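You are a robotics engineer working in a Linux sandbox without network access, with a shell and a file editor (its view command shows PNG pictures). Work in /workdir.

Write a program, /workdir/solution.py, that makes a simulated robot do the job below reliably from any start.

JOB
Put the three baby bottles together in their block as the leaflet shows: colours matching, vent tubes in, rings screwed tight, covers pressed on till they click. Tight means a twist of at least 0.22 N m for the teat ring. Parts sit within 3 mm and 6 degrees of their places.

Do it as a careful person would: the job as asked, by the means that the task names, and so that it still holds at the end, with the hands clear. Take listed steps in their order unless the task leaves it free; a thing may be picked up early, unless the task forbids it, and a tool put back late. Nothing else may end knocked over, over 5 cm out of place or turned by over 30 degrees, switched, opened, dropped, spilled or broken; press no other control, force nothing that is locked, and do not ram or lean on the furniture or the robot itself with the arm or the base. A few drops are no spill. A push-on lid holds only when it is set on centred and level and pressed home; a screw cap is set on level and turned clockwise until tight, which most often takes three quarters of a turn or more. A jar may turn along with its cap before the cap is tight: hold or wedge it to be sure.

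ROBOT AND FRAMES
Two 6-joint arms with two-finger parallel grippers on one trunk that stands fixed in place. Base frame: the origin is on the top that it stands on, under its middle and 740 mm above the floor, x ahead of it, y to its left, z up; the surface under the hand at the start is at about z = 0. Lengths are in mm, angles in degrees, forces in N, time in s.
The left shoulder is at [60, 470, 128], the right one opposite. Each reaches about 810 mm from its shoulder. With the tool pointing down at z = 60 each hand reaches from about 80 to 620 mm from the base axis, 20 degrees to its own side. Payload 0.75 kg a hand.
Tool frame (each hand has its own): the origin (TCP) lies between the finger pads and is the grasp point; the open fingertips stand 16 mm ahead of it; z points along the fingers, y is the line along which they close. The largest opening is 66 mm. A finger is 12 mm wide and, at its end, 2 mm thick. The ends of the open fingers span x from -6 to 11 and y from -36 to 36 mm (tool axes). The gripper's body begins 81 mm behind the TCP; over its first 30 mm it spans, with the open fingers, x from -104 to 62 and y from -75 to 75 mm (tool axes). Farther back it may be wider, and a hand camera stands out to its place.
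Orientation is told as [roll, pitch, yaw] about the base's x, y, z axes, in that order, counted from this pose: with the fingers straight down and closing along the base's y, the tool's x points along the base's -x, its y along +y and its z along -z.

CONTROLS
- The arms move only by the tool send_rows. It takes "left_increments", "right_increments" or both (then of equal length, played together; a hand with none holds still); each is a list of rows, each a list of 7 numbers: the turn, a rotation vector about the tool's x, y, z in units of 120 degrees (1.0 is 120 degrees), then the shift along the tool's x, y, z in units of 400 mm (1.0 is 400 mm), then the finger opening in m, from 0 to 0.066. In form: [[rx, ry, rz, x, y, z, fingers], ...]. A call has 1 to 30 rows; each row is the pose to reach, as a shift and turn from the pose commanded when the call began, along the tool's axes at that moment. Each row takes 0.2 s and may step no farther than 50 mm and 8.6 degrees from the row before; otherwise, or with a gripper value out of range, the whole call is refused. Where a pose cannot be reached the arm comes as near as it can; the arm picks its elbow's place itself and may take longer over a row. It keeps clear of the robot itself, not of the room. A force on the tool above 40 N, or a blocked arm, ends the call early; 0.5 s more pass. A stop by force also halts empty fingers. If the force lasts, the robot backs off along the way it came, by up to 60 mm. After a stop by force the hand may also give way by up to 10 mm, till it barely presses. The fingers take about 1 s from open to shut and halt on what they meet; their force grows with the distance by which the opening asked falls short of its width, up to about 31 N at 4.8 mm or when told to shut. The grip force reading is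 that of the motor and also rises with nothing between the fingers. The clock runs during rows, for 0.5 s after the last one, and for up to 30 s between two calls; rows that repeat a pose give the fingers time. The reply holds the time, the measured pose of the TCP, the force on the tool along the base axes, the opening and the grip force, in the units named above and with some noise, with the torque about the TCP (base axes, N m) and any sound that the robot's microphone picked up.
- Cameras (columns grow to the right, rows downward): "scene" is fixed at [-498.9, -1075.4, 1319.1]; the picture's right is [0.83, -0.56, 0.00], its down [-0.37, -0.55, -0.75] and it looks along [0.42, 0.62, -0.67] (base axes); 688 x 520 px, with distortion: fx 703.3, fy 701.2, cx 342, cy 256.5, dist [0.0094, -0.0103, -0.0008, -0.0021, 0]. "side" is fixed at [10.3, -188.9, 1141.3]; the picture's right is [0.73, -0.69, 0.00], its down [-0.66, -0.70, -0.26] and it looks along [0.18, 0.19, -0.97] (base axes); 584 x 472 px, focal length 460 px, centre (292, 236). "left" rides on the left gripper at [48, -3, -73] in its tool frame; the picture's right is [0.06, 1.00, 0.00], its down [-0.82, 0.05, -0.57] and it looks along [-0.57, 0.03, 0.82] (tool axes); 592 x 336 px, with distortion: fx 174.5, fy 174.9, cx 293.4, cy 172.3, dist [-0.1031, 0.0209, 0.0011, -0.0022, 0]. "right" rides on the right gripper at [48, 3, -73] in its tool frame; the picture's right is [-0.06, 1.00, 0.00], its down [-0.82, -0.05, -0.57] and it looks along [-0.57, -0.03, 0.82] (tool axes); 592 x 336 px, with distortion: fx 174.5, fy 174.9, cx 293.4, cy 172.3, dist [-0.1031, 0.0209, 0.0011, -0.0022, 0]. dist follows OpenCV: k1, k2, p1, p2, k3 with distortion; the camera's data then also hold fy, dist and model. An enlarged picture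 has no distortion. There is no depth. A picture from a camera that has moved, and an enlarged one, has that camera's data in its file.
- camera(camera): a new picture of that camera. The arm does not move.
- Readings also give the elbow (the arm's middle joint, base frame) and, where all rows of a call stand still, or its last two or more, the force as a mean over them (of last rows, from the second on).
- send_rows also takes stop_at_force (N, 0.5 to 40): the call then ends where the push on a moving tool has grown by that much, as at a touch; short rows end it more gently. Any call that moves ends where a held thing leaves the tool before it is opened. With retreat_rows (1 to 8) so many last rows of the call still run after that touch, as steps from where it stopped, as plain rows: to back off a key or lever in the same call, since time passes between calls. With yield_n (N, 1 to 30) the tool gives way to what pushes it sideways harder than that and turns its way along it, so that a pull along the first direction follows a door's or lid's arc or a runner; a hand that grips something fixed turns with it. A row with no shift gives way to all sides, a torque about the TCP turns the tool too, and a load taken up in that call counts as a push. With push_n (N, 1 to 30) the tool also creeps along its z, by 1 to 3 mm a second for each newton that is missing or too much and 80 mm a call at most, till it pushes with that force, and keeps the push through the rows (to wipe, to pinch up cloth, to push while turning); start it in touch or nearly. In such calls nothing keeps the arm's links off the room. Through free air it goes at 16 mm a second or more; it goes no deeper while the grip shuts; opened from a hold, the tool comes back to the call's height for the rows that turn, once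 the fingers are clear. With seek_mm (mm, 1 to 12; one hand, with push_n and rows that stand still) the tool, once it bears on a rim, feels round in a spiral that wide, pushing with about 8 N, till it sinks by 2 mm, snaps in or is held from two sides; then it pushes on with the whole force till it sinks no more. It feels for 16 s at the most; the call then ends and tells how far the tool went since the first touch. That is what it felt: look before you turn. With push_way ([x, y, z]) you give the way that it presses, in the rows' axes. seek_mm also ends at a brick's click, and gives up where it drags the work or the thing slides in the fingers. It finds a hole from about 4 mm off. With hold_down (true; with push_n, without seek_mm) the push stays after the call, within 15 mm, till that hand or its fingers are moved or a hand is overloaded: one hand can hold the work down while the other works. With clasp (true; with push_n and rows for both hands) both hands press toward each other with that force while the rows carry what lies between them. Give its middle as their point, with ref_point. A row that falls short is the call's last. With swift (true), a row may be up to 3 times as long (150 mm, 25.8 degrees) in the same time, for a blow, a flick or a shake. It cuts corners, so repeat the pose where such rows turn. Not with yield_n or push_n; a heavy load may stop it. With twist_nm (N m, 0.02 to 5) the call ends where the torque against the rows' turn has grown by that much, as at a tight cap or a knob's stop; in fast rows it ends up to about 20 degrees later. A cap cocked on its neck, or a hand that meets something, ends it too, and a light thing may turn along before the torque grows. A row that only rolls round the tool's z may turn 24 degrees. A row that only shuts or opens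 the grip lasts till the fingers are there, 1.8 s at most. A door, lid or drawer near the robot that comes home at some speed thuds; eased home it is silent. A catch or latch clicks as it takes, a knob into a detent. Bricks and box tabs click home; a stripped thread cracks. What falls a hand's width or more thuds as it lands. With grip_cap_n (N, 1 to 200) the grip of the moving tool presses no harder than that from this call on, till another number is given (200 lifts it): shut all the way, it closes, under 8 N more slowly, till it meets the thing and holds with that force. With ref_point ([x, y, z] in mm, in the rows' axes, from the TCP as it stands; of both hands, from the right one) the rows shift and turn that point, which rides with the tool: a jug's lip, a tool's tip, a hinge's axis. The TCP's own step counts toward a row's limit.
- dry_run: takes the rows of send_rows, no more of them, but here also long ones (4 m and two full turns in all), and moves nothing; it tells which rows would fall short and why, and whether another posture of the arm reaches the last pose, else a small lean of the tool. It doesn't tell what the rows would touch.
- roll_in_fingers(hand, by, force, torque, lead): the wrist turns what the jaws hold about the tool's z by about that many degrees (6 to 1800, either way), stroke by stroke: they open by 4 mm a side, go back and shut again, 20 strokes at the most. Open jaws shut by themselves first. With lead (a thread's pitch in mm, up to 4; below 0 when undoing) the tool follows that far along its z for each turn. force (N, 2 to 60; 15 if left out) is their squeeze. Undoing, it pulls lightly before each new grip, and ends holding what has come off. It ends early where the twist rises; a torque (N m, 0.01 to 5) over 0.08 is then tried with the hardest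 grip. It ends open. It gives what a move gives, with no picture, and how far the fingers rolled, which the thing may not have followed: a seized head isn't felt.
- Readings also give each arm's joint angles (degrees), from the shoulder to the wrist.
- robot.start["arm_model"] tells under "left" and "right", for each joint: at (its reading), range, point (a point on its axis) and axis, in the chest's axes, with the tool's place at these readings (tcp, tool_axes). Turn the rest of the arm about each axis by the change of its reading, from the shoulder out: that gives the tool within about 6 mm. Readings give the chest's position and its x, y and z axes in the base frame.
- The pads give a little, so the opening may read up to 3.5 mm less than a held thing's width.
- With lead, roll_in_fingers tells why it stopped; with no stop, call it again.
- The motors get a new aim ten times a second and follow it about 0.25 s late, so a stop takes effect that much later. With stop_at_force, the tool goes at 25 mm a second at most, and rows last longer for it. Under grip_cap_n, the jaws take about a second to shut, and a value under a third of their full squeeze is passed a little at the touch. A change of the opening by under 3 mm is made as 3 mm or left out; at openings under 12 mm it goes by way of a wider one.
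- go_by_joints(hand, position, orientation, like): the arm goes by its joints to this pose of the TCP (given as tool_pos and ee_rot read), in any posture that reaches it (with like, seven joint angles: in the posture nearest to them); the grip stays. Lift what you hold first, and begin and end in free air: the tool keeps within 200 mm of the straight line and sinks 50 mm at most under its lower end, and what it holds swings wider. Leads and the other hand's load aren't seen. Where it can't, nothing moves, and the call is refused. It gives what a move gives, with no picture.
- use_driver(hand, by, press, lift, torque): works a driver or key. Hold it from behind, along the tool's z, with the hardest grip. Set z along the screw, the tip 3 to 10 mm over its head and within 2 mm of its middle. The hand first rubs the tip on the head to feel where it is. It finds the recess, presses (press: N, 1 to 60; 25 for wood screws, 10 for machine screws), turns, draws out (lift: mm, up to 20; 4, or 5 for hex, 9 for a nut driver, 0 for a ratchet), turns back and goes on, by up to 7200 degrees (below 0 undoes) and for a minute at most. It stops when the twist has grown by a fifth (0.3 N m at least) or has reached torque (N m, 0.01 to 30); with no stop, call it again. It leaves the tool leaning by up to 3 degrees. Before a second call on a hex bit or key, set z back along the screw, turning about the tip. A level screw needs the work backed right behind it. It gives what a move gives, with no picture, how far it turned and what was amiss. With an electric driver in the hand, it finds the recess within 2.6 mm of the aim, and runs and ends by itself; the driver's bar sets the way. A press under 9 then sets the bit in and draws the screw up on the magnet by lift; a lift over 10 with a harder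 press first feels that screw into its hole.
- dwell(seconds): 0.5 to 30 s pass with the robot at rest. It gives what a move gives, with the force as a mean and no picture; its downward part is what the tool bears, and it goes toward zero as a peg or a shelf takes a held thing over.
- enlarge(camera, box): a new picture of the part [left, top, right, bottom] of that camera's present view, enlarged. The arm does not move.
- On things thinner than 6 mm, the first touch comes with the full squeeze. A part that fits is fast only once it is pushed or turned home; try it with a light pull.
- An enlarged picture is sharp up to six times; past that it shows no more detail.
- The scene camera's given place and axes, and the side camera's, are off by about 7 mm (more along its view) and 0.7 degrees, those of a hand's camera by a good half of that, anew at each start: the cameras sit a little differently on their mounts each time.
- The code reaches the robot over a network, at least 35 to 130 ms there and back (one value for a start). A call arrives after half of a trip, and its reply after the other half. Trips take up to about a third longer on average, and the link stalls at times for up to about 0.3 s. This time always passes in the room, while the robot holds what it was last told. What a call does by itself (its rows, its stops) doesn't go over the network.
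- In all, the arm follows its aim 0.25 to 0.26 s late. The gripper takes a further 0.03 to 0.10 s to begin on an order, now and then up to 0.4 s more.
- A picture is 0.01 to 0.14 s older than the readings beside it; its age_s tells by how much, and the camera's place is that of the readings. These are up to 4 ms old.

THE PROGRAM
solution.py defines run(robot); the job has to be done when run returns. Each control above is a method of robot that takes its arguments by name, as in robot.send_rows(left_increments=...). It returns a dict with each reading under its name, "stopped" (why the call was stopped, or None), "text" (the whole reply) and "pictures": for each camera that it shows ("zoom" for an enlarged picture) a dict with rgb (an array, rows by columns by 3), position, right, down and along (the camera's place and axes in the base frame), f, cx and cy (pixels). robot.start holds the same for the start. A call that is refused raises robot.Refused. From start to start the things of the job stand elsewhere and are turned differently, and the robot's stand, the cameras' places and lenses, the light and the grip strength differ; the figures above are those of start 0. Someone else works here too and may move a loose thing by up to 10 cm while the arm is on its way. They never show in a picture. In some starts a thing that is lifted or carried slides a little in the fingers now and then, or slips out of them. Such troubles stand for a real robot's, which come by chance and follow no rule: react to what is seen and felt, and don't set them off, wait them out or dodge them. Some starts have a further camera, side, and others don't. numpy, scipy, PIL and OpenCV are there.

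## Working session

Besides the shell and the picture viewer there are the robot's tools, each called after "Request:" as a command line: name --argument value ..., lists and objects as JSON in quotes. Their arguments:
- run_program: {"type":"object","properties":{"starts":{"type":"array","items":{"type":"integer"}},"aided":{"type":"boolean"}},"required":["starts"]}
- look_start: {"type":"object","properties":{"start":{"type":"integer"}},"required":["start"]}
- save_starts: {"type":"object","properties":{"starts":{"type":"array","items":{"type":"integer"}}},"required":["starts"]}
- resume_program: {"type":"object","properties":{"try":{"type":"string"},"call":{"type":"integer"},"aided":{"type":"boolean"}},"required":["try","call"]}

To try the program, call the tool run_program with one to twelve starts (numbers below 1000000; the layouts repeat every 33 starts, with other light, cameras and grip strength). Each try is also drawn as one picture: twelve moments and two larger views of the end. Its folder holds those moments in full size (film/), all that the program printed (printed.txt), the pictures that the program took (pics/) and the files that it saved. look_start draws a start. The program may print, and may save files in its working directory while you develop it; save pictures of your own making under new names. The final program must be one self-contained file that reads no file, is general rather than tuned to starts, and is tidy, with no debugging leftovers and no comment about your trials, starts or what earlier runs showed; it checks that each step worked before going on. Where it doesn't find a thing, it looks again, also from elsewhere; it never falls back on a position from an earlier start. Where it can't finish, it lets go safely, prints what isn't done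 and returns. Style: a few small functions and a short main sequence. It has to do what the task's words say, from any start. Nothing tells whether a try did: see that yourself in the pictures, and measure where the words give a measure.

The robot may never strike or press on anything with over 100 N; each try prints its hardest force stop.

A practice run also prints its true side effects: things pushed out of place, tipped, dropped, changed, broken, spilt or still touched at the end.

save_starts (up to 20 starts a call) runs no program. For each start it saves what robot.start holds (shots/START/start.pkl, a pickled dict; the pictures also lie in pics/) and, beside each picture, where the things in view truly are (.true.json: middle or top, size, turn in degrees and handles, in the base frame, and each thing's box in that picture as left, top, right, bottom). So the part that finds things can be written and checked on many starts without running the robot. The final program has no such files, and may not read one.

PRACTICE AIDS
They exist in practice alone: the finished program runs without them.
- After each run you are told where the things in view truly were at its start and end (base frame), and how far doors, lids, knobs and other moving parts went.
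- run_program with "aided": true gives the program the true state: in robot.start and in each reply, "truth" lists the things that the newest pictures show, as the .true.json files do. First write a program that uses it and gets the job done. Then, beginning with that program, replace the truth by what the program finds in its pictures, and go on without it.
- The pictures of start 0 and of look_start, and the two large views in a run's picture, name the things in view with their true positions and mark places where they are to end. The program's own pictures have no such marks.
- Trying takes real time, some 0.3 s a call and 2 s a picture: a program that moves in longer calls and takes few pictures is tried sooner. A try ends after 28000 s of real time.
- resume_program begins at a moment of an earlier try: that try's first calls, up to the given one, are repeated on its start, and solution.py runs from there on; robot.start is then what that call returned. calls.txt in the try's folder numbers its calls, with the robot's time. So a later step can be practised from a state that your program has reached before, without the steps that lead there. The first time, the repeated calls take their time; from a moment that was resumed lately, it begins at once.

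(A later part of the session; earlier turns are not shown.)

```bash
cd /workdir; cat src/50_scene.py src/45_search.py
```

```text
# ---------------------------------------------------------------- the scene

# The spread of a thing that has just been found, and the play of a thing, by how it rests.
FLAT, ANYHOW = [40, 40, .3, .1, .1, 20], [40, 40, 5, 5, 5, 20]
SLIDING, TUMBLING, SEATED = np.array([(2, 2, 0, 0, 0, 1), (2, 2, 1.5, 1.5, 1.5, 1), (.5, .5, 0, 0, 0, 0)])
GRIPPED = np.array([1.5, .5, 1.5, 1, 2.5, 1])
SURE = 2


class Scene:
    """The arms, and all that is known about the things on the table."""

    def __init__(self, robot):
        self.robot, self.belief = robot, Belief()
        self.arms = [Arm(robot, self.belief, side) for side in ('left', 'right')]
        kinds = ([('block', 'wood'), ('stand', 'white'), ('leaflet', 'white')]
                 + [(kind, colour) for kind in ('bottle', 'ring') for colour in COLOURS]
                 + [('tube', 'blue'), ('cover', 'white')] * 3)
        self.things = [Thing(self.belief, kind, colour) for kind, colour in kinds]
        self.block, self.stand, self.leaflet = self.things[:3]
        self.sought, self.marks = list(self.things), np.zeros((len(POCKETS), len(COLOURS)))

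    def parts(self, kind):
        return [thing for thing in self.things if thing.kind == kind]

    def lose(self, thing):
        thing.attach(None, thing.pose(), ANYHOW)
        thing.credit = 0

    def doubt(self, thing):
        """Marks a thing to be looked at again."""
        thing.credit = min(thing.credit, 1)

    def shake(self, thing, amount):
        self.belief.loosen(thing.slot, amount * thing.play)

    def grasp(self, arm, thing):
        """Notes that the fingers have shut on a part, which centres it between them."""
        local = inv(arm.tool.pose()) @ thing.pose()
        local = aligned(local, unit(local[:3, 2] * (1, 0, 1)))
        local[1, 3] = 0
        thing.attach(arm.tool, local, [1, .3, 1, .5, 1.5, .5])
        arm.held, thing.play, thing.credit = thing, GRIPPED, SURE + 1

    def expect(self, thing, parent, local, sigma):
        thing.attach(parent, local, sigma)
        thing.play = TUMBLING

    def release(self, arm, holder):
        thing, arm.held = arm.held, None
        local = inv(holder.pose()) @ thing.pose() if holder else thing.pose()
        self.expect(thing, holder, local, [1.5, 1.5, 2, 2, 2, 2])

    def settle(self, thing, seat, slack):
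        """Notes that a part rests level on its seat, about this near to its middle."""
        self.belief.observe(thing, thing.parent, like(thing.local, seat), np.diag([1 / slack] * 2 + [5, 8, 8, 0]))
        thing.play = SEATED

    def others(self, *left_out):
        return [(thing.kind, thing.pose()) for thing in self.things if thing.known() and thing not in left_out]

    def obstacles(self, *left_out):
        fixed = [('mast', pose((-10, 0, 0)))] + [('shoulder', arm.origin) for arm in self.arms]
        return fixed + self.others(*left_out, *[arm.held for arm in self.arms])

    def look(self, arm, box=None, wanted=()):
        """Takes a picture, follows the known things in it and searches it for the wanted ones."""
        reply = self.robot.enlarge(camera=arm.side, box=box) if box else self.robot.camera(camera=arm.side)
        view = View(reply['pictures']['zoom' if box else arm.side], arm.camera, arm.gains)
        if not arm.held and not box:
            arm.fingers.gap = arm.gap
            fit = Fit(view, arm.fingers, arm.fingers.pose(), self.belief.spread(arm.fingers, arm.camera), [])
            if fit.share > .5:
                self.accept(view, arm.fingers, fit)
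        view.cover_fingers(arm.tool.pose(), arm.gap)
        for thing in self.things:
            thing.shown, thing.seen = 0, False
        near = [thing for thing in self.things if thing.known() and norm(thing.place() - view.eye) < 650]
        if np.trace(self.belief.spread(arm.camera)[3:, 3:]) > 1.5:
            near.sort(key=lambda thing: -self.fit(view, thing).worth(thing))
        for thing in filter(Thing.known, near):
            self.follow(view, thing)
        self.discover(view, [thing for thing in wanted if not thing.credit])
        if self.block.seen and not any(bottle.handled for bottle in self.parts('bottle')):
            self.read_marks(view)
        return view

    def accept(self, view, thing, fit):
        self.belief.observe(thing, view.camera, fit.seen, fit.root)
        view.update()
        thing.seen = True

    def fit(self, view, thing, plays=1):
        spread = self.belief.spread(thing, view.camera) + np.diag((plays * thing.play + [.7, .7, .7, .3, .3, .3]) ** 2)
        return Fit(view, thing, thing.pose(), spread, self.others(thing))

    def follow(self, view, thing):
        """Fits a thing near where it is believed to be, or else a little farther off, and keeps count of its credit."""
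        self.shake(thing, .05)
        fit, convincing = self.fit(view, thing), thing.convincing
        away, overhead = norm(view.eye - thing.place()), unit(view.eye - thing.place())[2] > .6
        if fit.share < convincing and fit.shown > .4 and away < 280:
            wide = max([self.fit(view, thing, 4)] + self.swivelled(view, thing), key=lambda other: other.share)
            if wide.share > max(.92 * convincing, fit.share + .12):
                if tilt(inv(wide.guess) @ fit.guess) > 5:
                    thing.attach(thing.parent, inv(thing.outer()) @ wide.guess, 3 * GRIPPED)
                fit = wide
        thing.shown = fit.shown
        enough = convincing * (.7 if thing.parent else .75 if thing.credit >= SURE else .92)
        if fit.share > enough and fit.met > 12 and fit.stretch < 5:
            surprise = self.belief.surprise(thing, view.camera, fit.seen, fit.root)
            if surprise > 4 and (overhead or thing.credit < SURE):
                self.shake(thing, 2)
                surprise = self.belief.surprise(thing, view.camera, fit.seen, fit.root)
            fit.root /= max(surprise / 3.5, 1) ** 2
            self.accept(view, thing, fit)
            if norm(view.eye - thing.seen_from) > 60 and fit.shown > .45:
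                thing.credit, thing.seen_from = min(thing.credit + 1, SURE + 1), view.eye
        elif fit.shown > .55 and overhead and (view.focal[0] > .75 * away or fit.share < .68 * convincing):
            if not thing.parent or thing.credit < SURE:
                thing.credit -= 1
                if not thing.credit:
                    self.lose(thing)

    def swivelled(self, view, thing):
        """Fits of a held part at the angles by which it may have turned between the pads."""
        if not any(arm.held is thing and arm.camera is view.camera for arm in self.arms):
            return []
        guesses = thing.outer() @ pose(PINCH) @ spin(1, [-48, -32, -16, 16, 32, 48]) @ pose(-PINCH) @ thing.local
        fits = [Fit(view, thing, guess, np.diag([4, 4, 4, 5, 5, 5]) ** 2, self.others(thing)) for guess in guesses]
        return [fit for fit in fits if fit.shown > .4]

    def discover(self, view, wanted):
        """Searches a picture for things whose places are unknown."""
        hopeless = set()
        for thing in wanted:
            if thing.handled and self.find_on_seat(view, thing) or (thing.kind, thing.colour) in hopeless:
                continue
            leans = RESTS[thing.kind] if thing.handled or thing.kind == 'tube' else [0]
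            riders = [(part.kind, inv(thing.pose()) @ part.pose()) for part in self.things if part.rides_on(thing)]
            fit = search(view, thing, self.others(), leans, riders)
            if fit:
                thing.attach(None, fit.guess, ANYHOW if len(leans) > 1 else FLAT)
                thing.credit, thing.seen_from, thing.play = 1, view.eye, TUMBLING if len(leans) > 1 else SLIDING
                self.accept(view, thing, fit)
            else:
                hopeless.add((thing.kind, thing.colour))

    def find_on_seat(self, view, thing):
        """Whether a part that was lost near its seat shows on it, if only askew."""
        guess = thing.holder.pose() @ thing.seat @ pose(4 * UP)
        if not thing.holder.known() or norm(thing.place() - guess[:3, 3]) > 80:
            return False
        fit = Fit(view, thing, guess, np.diag([5, 5, 6, 8, 8, 1]) ** 2, self.others())
        if fit.share > .9 * thing.convincing and fit.shown > .5 and fit.stretch < 4:
            self.expect(thing, thing.holder, inv(thing.holder.pose()) @ guess, ANYHOW)
            thing.credit, thing.seen_from = 1, view.eye
            self.accept(view, thing, fit)
        return thing.seen

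    def read_marks(self, view):
        """Adds up which colours show on the block's top beside each pocket."""
        for votes, x in zip(self.marks, POCKETS):
            points = carry(self.block.pose(), [(x + dx, y, 30) for dx in range(-20, 21, 5) for y in (-37, 37)])
            for kind, T in self.others(self.block):
                points = points[~blocks_view(kind, T, points, view.eye)]
            pixels = view.project(points)
            votes += [sample(view.share(colour) * view.open, pixels).sum() for colour in COLOURS]

    def pocket(self, colour):
        """Where the pocket that is marked with this colour lies along the block."""
        order = max(itertools.permutations(range(3)), key=lambda order: self.marks[order, range(3)].sum())
        return POCKETS[order[COLOURS.index(colour)]]

    def go(self, arm, T):
        """Takes a hand to a pose by a free way, with the other arm parked."""
        for other in self.arms:
            if other is not arm and not other.parked:
                self.park(other)
        self.travel(arm, T)

    def travel(self, arm, T):
        arm.parked = False
        ceiling = 135 if self.leaflet.credit else 280
        for _ in range(2):
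            arm.fly(route(arm, T, self.obstacles(), ceiling))
            if norm(arm.miss(T)) < 14:
                return
        raise Trouble('the %s arm did not get there' % arm.side)

    def park(self, arm):
        self.travel(arm, pose(arm.origin[:3, 3] + (210, 0, 190)) @ DOWN)
        arm.parked = True


# ---------------------------------------------------------------- looking round

ZOOMS = ([40, 0, 336, 168], [256, 0, 552, 168])
SPOTS = ((230, 60), (380, 260), (470, 480), (250, 520), (130, 290))


class Missing(Trouble):
    """Something is nowhere to be found."""


def inspect(scene, spot, turn=0, height=310, arms=None):
    """Looks at a spot from above, with the arm that does so most easily, and searches for what is missing."""
    def stance(arm):
        x, y = spot[:2] - arm.origin[:2, 3]
        return (*vantage(arm, spot, np.arctan2(y, x) / DEG + turn, height, scene.obstacles()), arm)

    cost, T, arm = min(map(stance, arms or scene.arms), key=lambda option: option[0] + option[2].parked)
    if np.isfinite(cost):
        scene.go(arm, T)
        for box in (None, *ZOOMS):
            scene.look(arm, box, scene.sought)


def survey(scene, turn):
    """Looks all over the table, for as long as something is missing."""
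    for arm, side in zip(scene.arms, (1, -1)):
        for x, y in SPOTS:
            if not all(thing.credit for thing in scene.sought):
                inspect(scene, np.array([x, side * y, 0.]), turn * side, arms=[arm])


def confirm(scene, turn):
    """Looks at the last known place of each thing that is in doubt."""
    for thing in scene.sought:
        if thing.credit < SURE and thing.seen_from.any():
            inspect(scene, carry(thing.pose(), MIDDLE[thing.kind] * UP) * (1, 1, 0), turn, 310 if thing.parent else 270)


def locate(scene):
    """Makes sure of the place of every thing, by looking from more and more sides."""
    for turn in (0, 70, -70, 140, -140):
        confirm(scene, turn + 45)
        confirm(scene, turn - 45)
        survey(scene, turn)
        if all(thing.credit >= SURE for thing in scene.sought):
            return
        for thing in scene.sought:
            if thing.credit < SURE:
                thing.convincing = max(.94 * thing.convincing, .8 * CONVINCING[thing.kind])
        if turn:
            scene.sought = [thing for thing in scene.sought if thing.credit or thing.kind not in ('stand', 'leaflet')]
    missing = {thing.kind for thing in scene.sought if not thing.credit}
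    if missing:
        raise Missing('a %s is nowhere to be seen' % ' and a '.join(missing))
    for thing in scene.sought:
        thing.credit = max(thing.credit, SURE)


# ---------------------------------------------------------------- finding things in a picture

# For each kind: the height of its middle, the tilts at which it can rest, the least share of its edges to be met.
MIDDLE = dict(block=30, stand=84, leaflet=0, bottle=54, tube=72, ring=9, cover=25)
RESTS = dict(bottle=(0, 90), tube=(0, 78.5), ring=(0, 117), cover=(0, 90, 180))
CONVINCING = dict(block=.7, stand=.82, leaflet=.85, bottle=.58, tube=.63, ring=.61, cover=.72)


def resting(kind, lean):
    """The pose of a thing that rests on the table at this tilt, with its middle over the origin."""
    T = spin(1, lean) @ pose(-MIDDLE[kind] * UP)
    return shifted(T, -UP * carry(T, surface(kind) if lean else [(0, 0, 0)])[:, 2].min())


def unexplained(view, points, others):
    """Those of these points that lie neither in a known thing nor in line with one."""
    for kind, T in others:
        behind = points + (0 if kind in BOXES else 80) * unit(points - view.eye)
        points = points[~blocks_view(kind, T, behind, view.eye) & (distance(kind, T, points) > 4)]
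    return points


def stands_apart(view, kind, T, others):
    """Whether a thing at this pose is neither inside a known thing nor just a picture of one."""
    if kind in BODIES and room_for(carry(T, surface(kind)), others).min() < -9:
        return False
    return len(unexplained(view, carry(T, [MIDDLE[kind] * UP]), others)) > 0


def spots_for(view, thing, height, step):
    """The points at this height where the picture shows the thing's colour."""
    bounds = np.s_[300:640:step, -400:400:step] if thing.kind == 'leaflet' else np.s_[-90:660:step, -740:720:step]
    spots = np.mgrid[bounds].reshape(2, -1).T
    spots = np.c_[spots, np.full(len(spots), height)]
    if thing.kind == 'leaflet':
        return spots
    shows = view.share(thing.colour) * view.open * (view.pale() if thing.colour == 'white' else 1)
    shows = cv2.dilate(shows, np.ones((int(view.focal[0] * dict(bottle=.17, ring=.08).get(thing.kind, .012)),) * 2))
    return spots[(sample(shows, view.project(spots)) > .5) & (unit(view.eye - spots)[:, 2] > .6)]


def contrast(view, thing, poses, width):
    """For each pose, how far the thing's colour lies inside its outline and not outside."""
    pieces = outline(thing, np.array([0, -50, 2000.] if thing.kind in BOXES else [250., 0, 350]))
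    points, out = (np.vstack([p[i] for p in pieces if p[0] == thing.colour]) for i in (1, 2))
    points, out = (a[::len(a) // 30 + 1] for a in (points, out))
    inner, outer = (view.project(carry(poses, points + side * out)) for side in (-min(width, 3), width))
    share = view.share(thing.colour)
    if thing.colour == 'white':
        brighter = (sample(view.hsv[2], inner) + 1) / (sample(view.hsv[2], outer) + 1)
        score = sample(share, inner) * ramp(brighter, 1.03, 1.2)
    else:
        score = np.maximum(sample(share, inner) - sample(share, outer), 0)
    return (score * sample(view.open, outer)).mean(1)


def likely_poses(view, thing, lean, others):
    """A few rough poses at which the picture may show the thing, resting at this tilt."""
    rest, step = resting(thing.kind, lean), 8 if thing.kind in BOXES else 4
    spots = unexplained(view, spots_for(view, thing, carry(rest, MIDDLE[thing.kind] * UP)[2], step), others)
    yaws = (np.arange(-115, -64, 3) if thing.kind == 'leaflet' else np.arange(0, 180, 5) if thing.kind in BOXES
            else np.arange(0, 360, 10) if lean % 180 else np.zeros(1))
    poses = shifted(spin(2, yaws) @ rest, spots[:, None] * (1, 1, 0)).reshape(-1, 4, 4)
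    if not len(poses):
        return
    if thing.kind in BODIES:
        eye = np.einsum('ni,nij->nj', view.eye - poses[:, :3, 3], poses[:, :3, :3])
        poses = poses @ spin(2, np.arctan2(eye[:, 1], eye[:, 0]) / DEG)
    scores = np.concatenate([contrast(view, thing, poses[i:i + 4000], step) for i in range(0, len(poses), 4000)])
    middles = carry(poses, [MIDDLE[thing.kind] * UP])[:, 0]
    for _ in range(7):
        best = np.argmax(scores)
        if scores[best] < .2:
            return
        yield poses[best]
        scores[norm(middles - middles[best]) < 4 * step] = 0


def search(view, thing, others, leans, riders):
    """The best convincing fit of the thing on the table, with what rides on it, if this picture has one."""
    askew = 5 if len(leans) > 1 else 2.5
    spread, best, most = np.diag([6, 6, 6, askew, askew, 4]) ** 2, None, 0
    in_sight = .4 if riders else .52 if thing.kind in ('leaflet', 'tube') else .68
    for lean in leans:
        for T in likely_poses(view, thing, lean, others):
            if thing.kind == 'block' and T[:3, 0] @ thing.pose()[:3, 0] < 0:
                T = T @ spin(2, 180)
            fit = Fit(view, thing, T, spread, others + [(kind, T @ local) for kind, local in riders])
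            convincing = fit.share > thing.convincing * (.85 if riders else 1) and fit.shown > in_sight
            if convincing and fit.stretch < 4.5 and stands_apart(view, thing.kind, fit.T, others):
                merit = fit.share * (2 + fit.shown) - fit.stretch / 20
                best, most = (fit, merit) if merit > most else (best, most)
    return best
```

```bash
cd /workdir; cat src/10_geom.py
```

```text
"""Put three vented baby bottles together in their block.

Lengths are in mm and angles in degrees. A pose is a 4 x 4 matrix. The hand cameras feed one Kalman
filter that holds the poses of all parts together with the errors of both arms.
"""
import contextlib
import functools
import itertools

import cv2
import numpy as np

DEG = np.pi / 180


# ---------------------------------------------------------------- geometry

def pose(shift=(0, 0, 0), turn=(0, 0, 0)):
    """The pose with this origin and this rotation vector."""
    T = np.eye(4)
    T[:3, :3], T[:3, 3] = cv2.Rodrigues(np.multiply(turn, DEG))[0], shift
    return T


def spin(axis, angle):
    """Turns about the x, y or z axis (0, 1, 2), for one angle or an array of them."""
    angle = np.multiply(angle, DEG)
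    T = np.zeros(angle.shape + (4, 4))
    i, j = (axis + 1) % 3, (axis + 2) % 3
    T[..., axis, axis] = T[..., 3, 3] = 1
    T[..., i, i] = T[..., j, j] = np.cos(angle)
    T[..., j, i], T[..., i, j] = np.sin(angle), -np.sin(angle)
    return T


def inv(T):
    return np.linalg.inv(T)


def norm(v):
    return np.sqrt(np.einsum('...i,...i', v, v))


def unit(v):
    return v / np.maximum(norm(v), 1e-9)[..., None]


def carry(T, points):
    """These points, given in the frame T (or in each of an array of frames), in the outer frame."""
    shift = T[:3, 3] if T.ndim == 2 else T[..., None, :3, 3]
    return np.asarray(points, float) @ np.swapaxes(T[..., :3, :3], -1, -2) + shift


def shifted(T, shift):
    """T, or an array of poses, moved by this shift or array of shifts."""
    moves = np.zeros(np.shape(shift)[:-1] + (4, 4))
    moves[..., :3, 3] = shift
    return T + moves


def rotvec(T):
    return cv2.Rodrigues(np.ascontiguousarray(T[:3, :3]))[0].ravel() / DEG


def nudged(T, step):
    """T shifted by step[:3] and turned about its own origin by step[3:], along the outer axes."""
    moved = pose(turn=step[3:]) @ T
    moved[:3, 3] = T[:3, 3] + step[:3]
    return moved


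def step_between(A, B):
    return np.r_[B[:3, 3] - A[:3, 3], rotvec(B[:3, :3] @ A[:3, :3].T)]


def lever(point):
    """Takes a small motion about the base origin to the same motion about this point."""
    x, y, z = np.multiply(point, DEG)
    M = np.eye(6)
    M[:3, 3:] = [[0, z, -y], [-z, 0, x], [y, -x, 0]]
    return M


def aligned(T, axis):
    """T turned about its origin, the shortest way, till its z lies along the axis."""
    across = np.cross(T[:3, 2], axis)
    angle = np.arctan2(norm(across), T[:3, 2] @ axis) / DEG
    return nudged(T, np.r_[0, 0, 0, unit(across) * angle])


def like(T, goal):
    """T moved to the goal's origin and turned, the shortest way, onto the goal's z axis."""
    return shifted(aligned(T, goal[:3, 2]), goal[:3, 3] - T[:3, 3])


def tilt(T):
    return np.arccos(np.clip(T[2, 2], -1, 1)) / DEG


def circle(radius, z, count=48, x=0):
    a = np.linspace(0, 2 * np.pi, count, endpoint=False)
    return np.c_[x + radius * np.cos(a), radius * np.sin(a), np.full(count, z)]


# ---------------------------------------------------------------- kinematics

UP = np.array([0., 0, 1])
DOWN = np.diag([-1., 1, -1, 1])
UPPER_ARM, FOREARM, HAND = (59.55, 0, 300), 300, 199.7
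LINKS = [(np.eye(4), 2), (np.eye(4), 1), (pose(UPPER_ARM, (0, -90, 0)), 1),
         (pose((FOREARM, 0, 0)), 0), (np.eye(4), 1), (np.eye(4), 0)]
TOOL = spin(1, -90) @ DOWN @ pose((0, 0, HAND))


def frames(q):
    """The frames of the six joints and of the tool, seen from the shoulder."""
    T, chain = np.eye(4), []
    for i, (link, axis) in enumerate(LINKS):
        T = T @ link @ spin(axis, q[..., i])
        chain.append(T)
    return chain + [T @ TOOL]


def joints_for(T):
    """The joint angles for tool poses seen from the shoulder; NaN where they are out of reach."""
    x, y, z = np.moveaxis(T[..., :3, 3] - HAND * T[..., :3, 2], -1, 0)
    upper, crook = norm(UPPER_ARM), np.arctan2(UPPER_ARM[0], UPPER_ARM[2])
    cos = (x * x + y * y + z * z - upper ** 2 - FOREARM ** 2) / (2 * upper * FOREARM)
    bend = np.arccos(np.where(np.abs(cos) < 1, cos, np.nan))
    lean = np.arctan2(np.hypot(x, y), z) - np.arctan2(FOREARM * np.sin(bend), upper + FOREARM * cos)
    q = np.array([np.arctan2(y, x), lean - crook, bend + crook]) / DEG
    M = spin(1, 90 - q[1] - q[2]) @ spin(2, -q[0]) @ T @ inv(TOOL)
    wrist = np.array([np.arctan2(M[..., 1, 0], -M[..., 2, 0]), np.arccos(np.clip(M[..., 0, 0], -1, 1)),
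                      np.arctan2(M[..., 0, 1], M[..., 0, 2])]) / DEG
    return np.moveaxis(np.concatenate([q, wrist]), 0, -1)


def joint_axes(q):
    """A point on each joint's axis and its direction, seen from the shoulder."""
    chain = frames(q)
    return (np.array([T[:3, 3] for T in chain[:6]]),
            np.array([T[:3, axis] for T, (_, axis) in zip(chain, LINKS)]))


def gravity_load(q):
    """How strongly the hand's weight turns each joint."""
    points, axes = joint_axes(q)
    return (np.cross(carry(frames(q)[6], (0, 0, -130)) - points, -UP) * axes).sum(1) / 300


# ---------------------------------------------------------------- Kalman filter

class Belief:
    """The joint uncertainty of all estimated poses."""
    SIZE = 162

    def __init__(self):
        self.cov, self.nodes, self.used = np.zeros((self.SIZE, self.SIZE)), [], 0

    def enter(self, node, count):
        self.nodes.append(node)
        self.used += count
        return np.arange(self.used - count, self.used)

    def forget(self, slot, sigma, keep=0.0):
        """Lets these unknowns drift toward the given spread; with keep=0 they start afresh."""
        self.cov[slot] *= keep
        self.cov[:, slot] *= keep
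        self.cov[slot, slot] += np.square(sigma) * (1 - keep ** 2)

    def loosen(self, slot, sigma):
        self.cov[slot, slot] += np.square(sigma)

    def spread(self, node, viewer=None):
        """The covariance of a node's pose, as seen from the viewer or else from the base."""
        rows = node.rows(viewer)
        return rows @ self.cov @ rows.T

    def surprise(self, node, viewer, seen, root):
        """By how many standard deviations a sighting differs from what is believed."""
        rows, miss = root @ node.rows(viewer), root @ step_between(node.pose(), viewer.pose() @ seen)
        return np.sqrt(miss @ inv(rows @ self.cov @ rows.T + np.eye(6)) @ miss)

    def observe(self, node, viewer, seen, root):
        """Takes in that the viewer saw the node at the pose `seen`; root' root is the information."""
        total = np.zeros(self.SIZE)
        for _ in range(3):
            rows = root @ node.rows(viewer)
            miss = root @ step_between(node.pose(), viewer.pose() @ seen) + rows @ total
            shared = self.cov @ rows.T
            gain = shared @ inv(rows @ shared + np.eye(6))
            step = gain @ miss - total
            total += step
            for each in self.nodes:
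                each.nudge(step[each.slot])
        self.cov -= gain @ shared.T
        self.cov = (self.cov + self.cov.T) / 2


class Node:
    """An estimated pose that rides on a parent node, or on the base if it has none."""

    def __init__(self, belief, parent, local, sigma):
        self.belief, self.slot = belief, belief.enter(self, len(sigma))
        self.attach(parent, local, sigma)

    def attach(self, parent, local, sigma):
        self.parent, self.local = parent, local
        self.belief.forget(self.slot, sigma)

    def outer(self):
        return self.parent.pose() if self.parent else np.eye(4)

    def pose(self):
        return self.outer() @ self.local

    def place(self):
        return self.pose()[:3, 3]

    def nudge(self, step):
        self.local = nudged(self.local, step)

    def own_motions(self):
        return lever(-self.place()) @ np.kron(np.eye(2), self.outer()[:3, :3])

    def motions(self):
        """How each unknown moves this node, about the base origin."""
        J = self.parent.motions() if self.parent else np.zeros((6, Belief.SIZE))
        J[:, self.slot] = self.own_motions()
        return J

    def rows(self, viewer):
        return lever(self.place()) @ (self.motions() - (viewer.motions() if viewer else 0))


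class Thing(Node):
    """Something that the cameras look for.

    Its credit grows with each sighting; at 0 its place is unknown. Its play is how a bump can move it.
    A part belongs on a seat, which is a pose in the frame of its holder.
    """

    def __init__(self, belief, kind, colour, parent=None, sigma=np.zeros(6)):
        super().__init__(belief, parent, np.eye(4), sigma)
        self.kind, self.colour, self.convincing = kind, colour, CONVINCING.get(kind)
        self.credit, self.seen_from, self.play = 0, np.zeros(3), np.zeros(6)
        self.shown, self.seen, self.handled, self.fitted = 0, False, False, False
        self.holder, self.seat, self.turned = None, None, 0

    def known(self):
        return self.credit > 0 and (not isinstance(self.parent, Thing) or self.parent.known())

    def rides_on(self, other):
        return isinstance(self.parent, Thing) and (self.parent is other or self.parent.rides_on(other))


class Linkage(Node):
    """An arm's joints, each with an unknown offset and an unknown sag under its load."""

    def __init__(self, belief, shoulder):
        super().__init__(belief, shoulder, np.eye(4), [.8, .8, .8, 1.8, 1.8, 2, 0, .4, .6, .5, .5, 0])
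        self.errors = np.zeros(12)

    def read(self, q, tool):
        self.q, self.load = q, gravity_load(q)
        self.rest = inv(frames(q)[6]) @ tool
        self.nudge(0)

    def error(self, load):
        return self.errors[:6] + self.errors[6:] * load

    def nudge(self, step):
        self.errors += step
        self.true_q = self.q + self.error(self.load)
        self.local = frames(self.true_q)[6] @ self.rest

    def own_motions(self):
        points, axes = joint_axes(self.true_q)
        points, axes = carry(self.outer(), points), axes @ self.outer()[:3, :3].T
        J = np.c_[np.cross(points, axes) * DEG, axes].T
        return np.c_[J, J * self.load]
```

```bash
cd /workdir; cat src/20_vision.py
```

```text
# ---------------------------------------------------------------- what the parts look like

POCKETS = (-95, 0, 95)

# Colour classes: hue, its tolerance, least saturation.
HUES = dict(green=(112, 35, .25), purple=(275, 35, .22), orange=(22, 16, .45), wood=(27, 16, .42),
            blue=(205, 25, .18), cream=(40, 22, .12))
COLOURS = ('green', 'orange', 'purple')

# Things made of boxes: the pose of each box's underside, its half length, half width and height.
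BOXES = dict(block=[(pose(), 145, 45, 30)], leaflet=[(pose(turn=(-27, 0, 0)), 210, 2, 297)],
             stand=[(pose(), 100, 35, 5), (pose((0, 0, 79)), 100, 20, 5),
                    (pose((98, 0, 0)), 2, 20, 80), (pose((-98, 0, 0)), 2, 20, 80)])
# Round parts, as (radius, height) profiles: pieces whose silhouettes show, each with the colour inside.
SILHOUETTES = dict(
    bottle=[('own', [(27.2, 30), (27.2, 78)])],
    tube=[('own', [(3.8, 1), (3.8, 70)]), ('own', [(17.7, 70.5), (17.7, 73.2)]),
          ('own', [(6.7, 73), (6.7, 83.7), (5.7, 84.7)])],
    ring=[('own', [(24.4, 0), (24.4, 12)]), ('cream', [(5, 46.7), (6, 49), (3, 52.7)])],
    cover=[('own', [(23.9, 0), (24.1, 28), (20.9, 39.8), (11.4, 48.1), (2, 48.5)])])
# Circles that show as edges: colour outside, radius, height.
RIMS = dict(bottle=[('own', 27.2, 78), ('any', 18.5, 112), ('any', 15.7, 112)], ring=[('own', 16.9, 18)])
# Opaque cylinders: radius, bottom, top.
OPAQUE = dict(bottle=[(27, 30, 78)], tube=[(4, 0, 70), (18, 70.5, 73), (7, 73, 85)],
              ring=[(24.4, 0, 12), (21, 12, 18), (16.8, 18, 26), (13, 26, 33), (8, 33, 39), (5, 39, 52)],
              cover=[(24, 0, 32), (19.5, 32, 42), (10, 42, 47.5)])
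HAZY = dict(OPAQUE, bottle=[(31, 0, 30), (28, 30, 95), (18.5, 95, 112)])
# One finger in the tool frame, y counted from its pad: edges with their outward side, and its shadow.
FINGER_EDGES = [((8.1, 1.9, 15.9), (14.2, 14.7, -14), (1, .3, .3), 14),
                ((8.1, -.1, 15.9), (-1.7, -.1, 15.9), (0, -1, .3), 4),
                ((-1.7, -.1, 15.9), (-23.45, 5.9, -45), (-.3, -1, 0), 16)]
FINGER_SHADOW = [(9, 1.5, 17), (15.5, 14, -14), (17.5, 15, -18), (17.5, 90, -18), (-20, 90, -60),
                 (-38, 8, -70), (-23.45, 5, -45), (-1.7, -.7, 17), (9, -.7, 17)]


def corners(half_x, half_y, height):
    return np.array([(x, y, z) for x in (-half_x, half_x) for y in (-half_y, half_y) for z in (0, height)], float)


def silhouette(points, eye):
    along = unit(points.mean(0) - eye)
    right = unit(np.cross(along, (.1, .9, .3)))
    flat = (points - eye) @ np.array([right, np.cross(along, right)]).T / ((points - eye) @ along)[:, None]
    return points[cv2.convexHull(np.float32(flat * 1000), returnPoints=False)[:, 0]]


def along_loop(loop, eye, count):
    """Evenly spaced points on a closed line, and the directions that lead out of it as the eye sees it."""
    closed = np.vstack([loop, loop[:1]])
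    way = np.r_[0, np.cumsum(norm(np.diff(closed, axis=0)))]
    at = (np.arange(count) + .5) / count * way[-1] + np.array([[0], [.3], [-.3]])
    points, ahead, behind = np.stack([np.interp(at, way, c, period=way[-1]) for c in closed.T], -1)
    out = unit(np.cross(ahead - behind, points - eye))
    return points, out * np.sign(((points - loop.mean(0)) * out).sum(1))[:, None]


def finger_outline(gap, eye):
    pieces = []
    for mirror in np.array([(1, 1, 1), (1, -1, 1)]):
        for start, end, side, count in FINGER_EDGES:
            points = (np.linspace(start, end, count + 2)[1:-1] + (0, gap / 2, 0)) * mirror
            out = unit(np.cross(points[1] - points[0], points - eye))
            pieces.append(('finger', points, out * np.sign(out @ (side * mirror))[:, None]))
    return pieces


def outline(thing, eye):
    """The edges that a thing shows to an eye, in its own frame: (colour class, points, outward directions)."""
    if thing.kind == 'fingers':
        return finger_outline(thing.gap, eye)
    hulls = [('own', carry(T, corners(*size))) for T, *size in BOXES.get(thing.kind, [])[:2]]
    hulls += [(colour, np.vstack([circle(r, z) for r, z in profile]))
              for colour, profile in SILHOUETTES.get(thing.kind, [])]
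    pieces = []
    for colour, hull in hulls:
        loop = silhouette(hull, eye)
        size = np.ptp(loop, axis=0).max()
        points, out = along_loop(loop, eye, 14 if size < 25 else 40 if size < 250 else 120)
        inside = blocks_view(thing.kind, np.eye(4), 2 * (points + 1.5 * out) - eye, eye, OPAQUE)
        pieces += [(colour, points[~inside], out[~inside]), ('faint', points[inside], out[inside])]
    for colour, radius, z in RIMS.get(thing.kind, []):
        points, out = along_loop(circle(radius, z), eye, 24)
        pieces.append((colour, points, -out))
    if thing.kind == 'block':
        pieces += [('hole', *along_loop(circle(29, 30, x=x), eye, 24)) for x in POCKETS]
    if thing.kind == 'bottle':
        for i, (colour, points, out) in enumerate(pieces[:3]):
            side = (np.abs(points[:, 2] - 54) < 23) & (unit(eye - points)[:, 2] < .9)
            near = side | (points[:, :2] @ eye[:2] > 660 + 2 * norm(eye))
            pieces[i] = colour, points[near], out[near]
    return [(thing.colour if colour == 'own' else colour, points, out) for colour, points, out in pieces]


def blocks_view(kind, T, points, eye, solids=HAZY):
    """Which of these points a thing of this kind at this pose hides from the eye."""
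    start, way = carry(inv(T), points), (eye - points) @ T[:3, :3] + 1e-9
    hidden = np.zeros(len(points), bool)
    for box, *size in BOXES.get(kind, []):
        low, high = corners(*size)[[0, -1]] + [[1], [-1]]
        a, b = ((end - carry(inv(box), start)) / (way @ box[:3, :3]) for end in (low, high))
        hidden |= np.maximum(np.minimum(a, b).max(1), 0) < np.minimum(np.maximum(a, b).min(1), 1)
    closest = -(start[:, :2] * way[:, :2]).sum(1) / (way[:, :2] ** 2).sum(1)
    for radius, bottom, top in solids.get(kind, []):
        a, b = (bottom + .5 - start[:, 2]) / way[:, 2], (top - .5 - start[:, 2]) / way[:, 2]
        a, b = np.maximum(np.minimum(a, b), 0), np.minimum(np.maximum(a, b), 1)
        hidden |= (a < b) & (norm(start[:, :2] + np.clip(closest, a, b)[:, None] * way[:, :2]) < radius - 1)
    return hidden


# ---------------------------------------------------------------- pictures

def camera_pose(picture):
    u, _, v = np.linalg.svd(np.transpose([picture['right'], picture['down'], picture['along']]))
    T = pose(picture['position'])
    T[:3, :3] = u @ v
    return T


def white_balance(rgb):
    """The gains that make the commonest near-neutral colour grey."""
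    pixels = rgb[::4, ::4].reshape(-1, 3) + 1.
    pixels = pixels[(pixels.mean(1) > 60) & (pixels.max(1) < 245)]
    cast, tint = np.zeros(2), np.log(pixels[:, [0, 2]] / pixels[:, [1]])
    for width in (.25, .15, .1, .06, .06):
        weight = np.exp(-(norm(tint - cast) / width) ** 2 / 2)
        cast = weight @ tint / max(weight.sum(), 1e-9)
    return np.float32(np.exp([-cast[0], 0, -cast[1]]))


def ramp(value, low, high):
    return np.clip((value - low) / (high - low), 0, 1)


class View:
    """A picture, with the lens and the estimated pose of its camera."""

    def __init__(self, picture, camera, gains):
        self.camera, self.maps = camera, {}
        self.focal = np.array([picture['f'], picture.get('fy', picture['f'])])
        self.centre = np.array([picture['cx'], picture['cy']]) - .5
        self.dist = picture.get('dist', np.zeros(5))
        self.image = cv2.GaussianBlur(picture['rgb'] * gains, (0, 0), .7)
        self.hsv = cv2.split(cv2.cvtColor(self.image, cv2.COLOR_RGB2HSV))
        self.open = np.pad(np.ones(np.subtract(self.image.shape[:2], 8), np.float32), 4)
        self.update()

    def update(self):
        self.T = self.camera.pose()
        self.eye = self.T[:3, 3]

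    def lens(self, flat):
        (x, y), (k1, k2, p1, p2, k3) = np.moveaxis(flat, -1, 0), self.dist
        r = x * x + y * y
        scale = 1 + r * (k1 + r * (k2 + r * k3))
        bent = x * scale + 2 * p1 * x * y + p2 * (r + 2 * x * x), y * scale + p1 * (r + 2 * y * y) + 2 * p2 * x * y
        return np.stack(bent, -1) * self.focal + self.centre

    def project(self, points):
        seen = (points - self.eye) @ self.T[:3, :3]
        return self.lens(seen[..., :2] / np.maximum(seen[..., 2:], norm(seen[..., :2])[..., None] / 3 + 1e-6))

    def on_level(self, pixels, z):
        """The points at height z that these pixels show."""
        flat = np.zeros(np.shape(pixels))
        for _ in range(15):
            flat += (pixels - self.lens(flat)) / self.focal
        rays = np.c_[flat, np.ones(len(flat))] @ self.T[:3, :3].T
        return self.eye + rays * (z - self.eye[2]) / np.minimum(rays[:, 2:], -1e-3)

    def cover_fingers(self, tool, gap):
        shadow = np.add(FINGER_SHADOW, (0, gap / 2, 0))
        shadow = np.linspace(shadow, np.roll(shadow, -1, 0), 8, axis=1).reshape(-1, 3)
        for mirror in (1, -1):
            cv2.fillPoly(self.open, [np.int32(self.project(carry(tool, shadow * (1, mirror, 1))))], 0)
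        self.open = cv2.erode(self.open, np.ones((5, 5)))

    def share(self, colour):
        """How far each pixel belongs to a colour class, from 0 to 1."""
        if colour not in self.maps:
            hue, saturation, value = self.hsv
            if colour == 'white':
                self.maps[colour] = ramp(saturation, .27, .19) * ramp(value, 30, 50)
            else:
                middle, width, least = HUES[colour]
                self.maps[colour] = (ramp(np.abs(hue - middle), 1.25 * width, .75 * width)
                                     * ramp(saturation, .4 * least, 1.4 * least) * ramp(saturation * value, 6, 14))
        return self.maps[colour]

    def pale(self):
        """Which pixels are brighter than the table round them."""
        value = self.hsv[2]
        weight = self.open * self.share('white') + 1e-3
        blur = lambda a: cv2.blur(a, (int(self.focal[0] / 2),) * 2)
        return value > 1.06 * blur(value * weight) / blur(weight)


def sample(image, pixels):
    """The image's values at an array of pixels; 0 outside it."""
    flat = np.float32(pixels).reshape(-1, 2)
    grid = np.pad(flat, ((0, 512 - len(flat) % 512), (0, 0))).reshape(-1, 512, 2)
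    values = cv2.remap(image, grid, None, cv2.INTER_LINEAR).reshape((-1,) + image.shape[2:])
    return values[:len(flat)].reshape(pixels.shape[:-1] + image.shape[2:])


# ---------------------------------------------------------------- fitting outlines to edges

SCATTER = np.random.default_rng(0).normal(size=(700, 6))


class Edges:
    """The visible outline of a thing at a trial pose, and the picture's edges across it."""

    def __init__(self, view, thing, T, others, reach):
        pieces = outline(thing, carry(inv(T), view.eye))
        points, out = carry(T, np.vstack([p[1] for p in pieces])), np.vstack([p[2] for p in pieces]) @ T[:3, :3].T
        piece = np.repeat(np.arange(len(pieces)), [len(p[1]) for p in pieces])
        shown = ~blocks_view(thing.kind, T, points, view.eye, OPAQUE)
        whole = shown.sum()
        for kind, other in others:
            shown &= ~blocks_view(kind, other, points, view.eye)
        shown &= sample(view.open, view.project(points)) > .9
        points, out, self.piece = points[shown], out[shown], piece[shown]
        self.count, self.shown = len(points), len(points) / whole
        if self.count < 8:
            return
        self.pixels = view.project(points)
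        slope = (view.project(points[:, None] + .1 * np.eye(3)) - self.pixels[:, None]) / .1
        tangent = unit(np.einsum('ni,nij->nj', np.cross(out, points - view.eye), slope))
        self.normal = tangent[:, ::-1] * (1, -1)
        self.normal *= np.sign(np.einsum('ni,nij,nj->n', out, slope, self.normal))[:, None]
        pull = np.einsum('nij,nj->ni', slope, self.normal)
        self.rows = np.c_[pull, np.cross(points - T[:3, 3], pull) * DEG]
        self.scale = np.median(norm(pull))
        self.reach = int(reach(self.rows))
        self.scan(view, tangent, np.array([p[0] for p in pieces])[self.piece], thing.credit >= SURE)

    def scan(self, view, tangent, colours, familiar):
        """Scores every pixel on each normal as the edge that is looked for."""
        line = self.pixels[:, None] + np.arange(-self.reach - 3, self.reach + 4)[:, None] * self.normal[:, None]
        rgb = sum(sample(view.image, line + k * tangent[:, None]) for k in (-1, 0, 1)) / 3
        change = (rgb[:, 3:-1] - rgb[:, 1:-3]) / 2
        strength, brighter = norm(change) / 3 ** .5, change.mean(2)[:, 1:-1] > 0
        before, here, after = strength[:, :-2], strength[:, 1:-1], strength[:, 2:]
        inner, outer = (lambda a: (a[:, :-6] + a[:, 1:-5]) / 2), (lambda a: (a[:, 6:] + a[:, 5:-1]) / 2)
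        self.counted = colours != 'faint'
        fits = np.ones(here.shape) * np.where(self.counted, 1, .5)[:, None]
        for colour in set(colours) - {'any', 'faint'}:
            k = colours == colour
            if colour == 'finger':
                dark, light = inner(rgb[k].max(2)), outer(rgb[k].max(2))
                fits[k] = brighter[k] * ramp(dark, 100, 80) * ramp((light + 5) / (dark + 5), 1.3, 2.3)
                continue
            classes = ('wood', *COLOURS) if colour in ('wood', 'hole') else [colour]
            share = np.max([sample(view.share(each), line[k]) for each in classes], 0)
            drop = ramp(inner(share) - outer(share), .05, .3)
            beyond = {'hole': brighter[k] * outer(share), 'white': np.maximum(1 - (.15 if familiar else .6) * brighter[k], drop)}
            fits[k] = ramp(inner(share), .1, .4) * beyond.get(colour, np.maximum(drop, .3))
        self.offsets = np.arange(-self.reach, self.reach + 1) + (before - after) / np.minimum(
            2 * (before - 2 * here + after), -1e-6)
        self.score = fits * ((here >= after) & (here > before)) * ramp(np.sqrt(here), 1, 3.5) * (
            outer(rgb.max(2)) > 30)

    def search(self, spread):
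        """The step, among many drawn from this spread, that brings the outline onto the most edges."""
        root, best = np.linalg.cholesky(spread), np.zeros(6)
        for width, blur in ((1.4, 3), (.5, 1.8), (.2, 1.1)):
            gaps = np.arange(self.score.shape[1])[:, None] - np.arange(self.score.shape[1])
            field = np.pad((self.score[:, None] * np.exp(-(gaps / blur) ** 2 / 2)).max(2), ((0, 0), (1, 1)))
            trials = best + width * SCATTER
            at = np.clip(np.rint(trials @ (self.rows @ root).T).astype(int) + self.reach + 1, 0, field.shape[1] - 1)
            best = trials[np.argmax(field[np.arange(self.count), at].sum(1) - .3 * (trials ** 2).sum(1))]
        return root @ best

    def refine(self, step, prior, so_far):
        """Robust least squares from this step on; leaves the information and the share of edges met."""
        slack = .45 + .12 * self.scale
        bias = np.c_[np.eye(self.piece.max() + 1)[self.piece] * (.25 + .2 * self.scale),
                     self.normal * (.12 + .1 * self.scale)]
        rows, fitted = np.c_[self.rows, bias], np.r_[step, np.zeros(bias.shape[1])]
        stiff, start = np.eye(len(fitted)), np.r_[so_far, np.zeros(bias.shape[1])]
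        stiff[:6, :6] = prior
        for width in slack * np.array([3, 2.2, 1.6, 1.6]):
            miss = self.offsets - (rows @ fitted)[:, None]
            vote = self.score * np.exp(-(miss / width) ** 2 / 2)
            pick = np.arange(self.count), vote.argmax(1)
            weight = np.sqrt(self.score[pick]) * np.exp(-(miss[pick] / width) ** 2 / 2)
            info = rows.T @ (rows * weight[:, None]) / slack ** 2
            pull = rows.T @ (weight * np.where(weight > 0, self.offsets[pick], 0)) / slack ** 2
            fitted = np.linalg.solve(info + stiff, pull - stiff @ start)
        self.weight, self.left = weight, self.offsets[pick] - self.rows @ fitted[:6]
        shed = np.c_[np.eye(6), -info[:6, 6:] @ inv(info[6:, 6:] + stiff[6:, 6:])]
        self.info, self.pull = shed @ info[:, :6], shed @ pull
        return fitted[:6]


class Fit:
    """A thing's pose as one picture shows it, looked for within a spread round a guess."""

    def __init__(self, view, thing, guess, spread, others):
        spread = spread + np.diag([.2, .2, .2, .1, .1, .1]) ** 2
        wide = lambda rows: np.clip(3.5 * np.sqrt(((rows @ spread) * rows).sum(1).max()) + 3, 4, 30)
        self.guess, self.T, self.met, self.share = guess, guess, 0, 0
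        for reach in (wide, lambda rows: 5, lambda rows: 4):
            self.edges = edges = Edges(view, thing, self.T, others, reach)
            self.shown = edges.shown
            if edges.count < 8:
                return
            step = edges.search(spread) if reach is wide else np.zeros(6)
            step = edges.refine(step, inv(spread), step_between(guess, self.T))
            before, self.T = self.T, nudged(self.T, step)
        self.met = edges.weight[edges.counted].sum()
        self.share = self.met / max(edges.counted.sum(), 1)
        off = step_between(guess, self.T)
        self.stretch = np.sqrt(off @ inv(spread) @ off)
        values, vectors = np.linalg.eigh(edges.info)
        self.root = .6 * (vectors * np.sqrt(np.maximum(values, 0))).T
        weak = inv(spread) * .01
        self.seen = inv(view.T) @ nudged(before, np.linalg.solve(edges.info + weak, edges.pull + weak @ step))

    def worth(self, thing):
        """How much this fit can be trusted to tell where the camera is."""
        return (self.share - thing.convincing + .15) * self.met * self.edges.scale if self.met else -99
```

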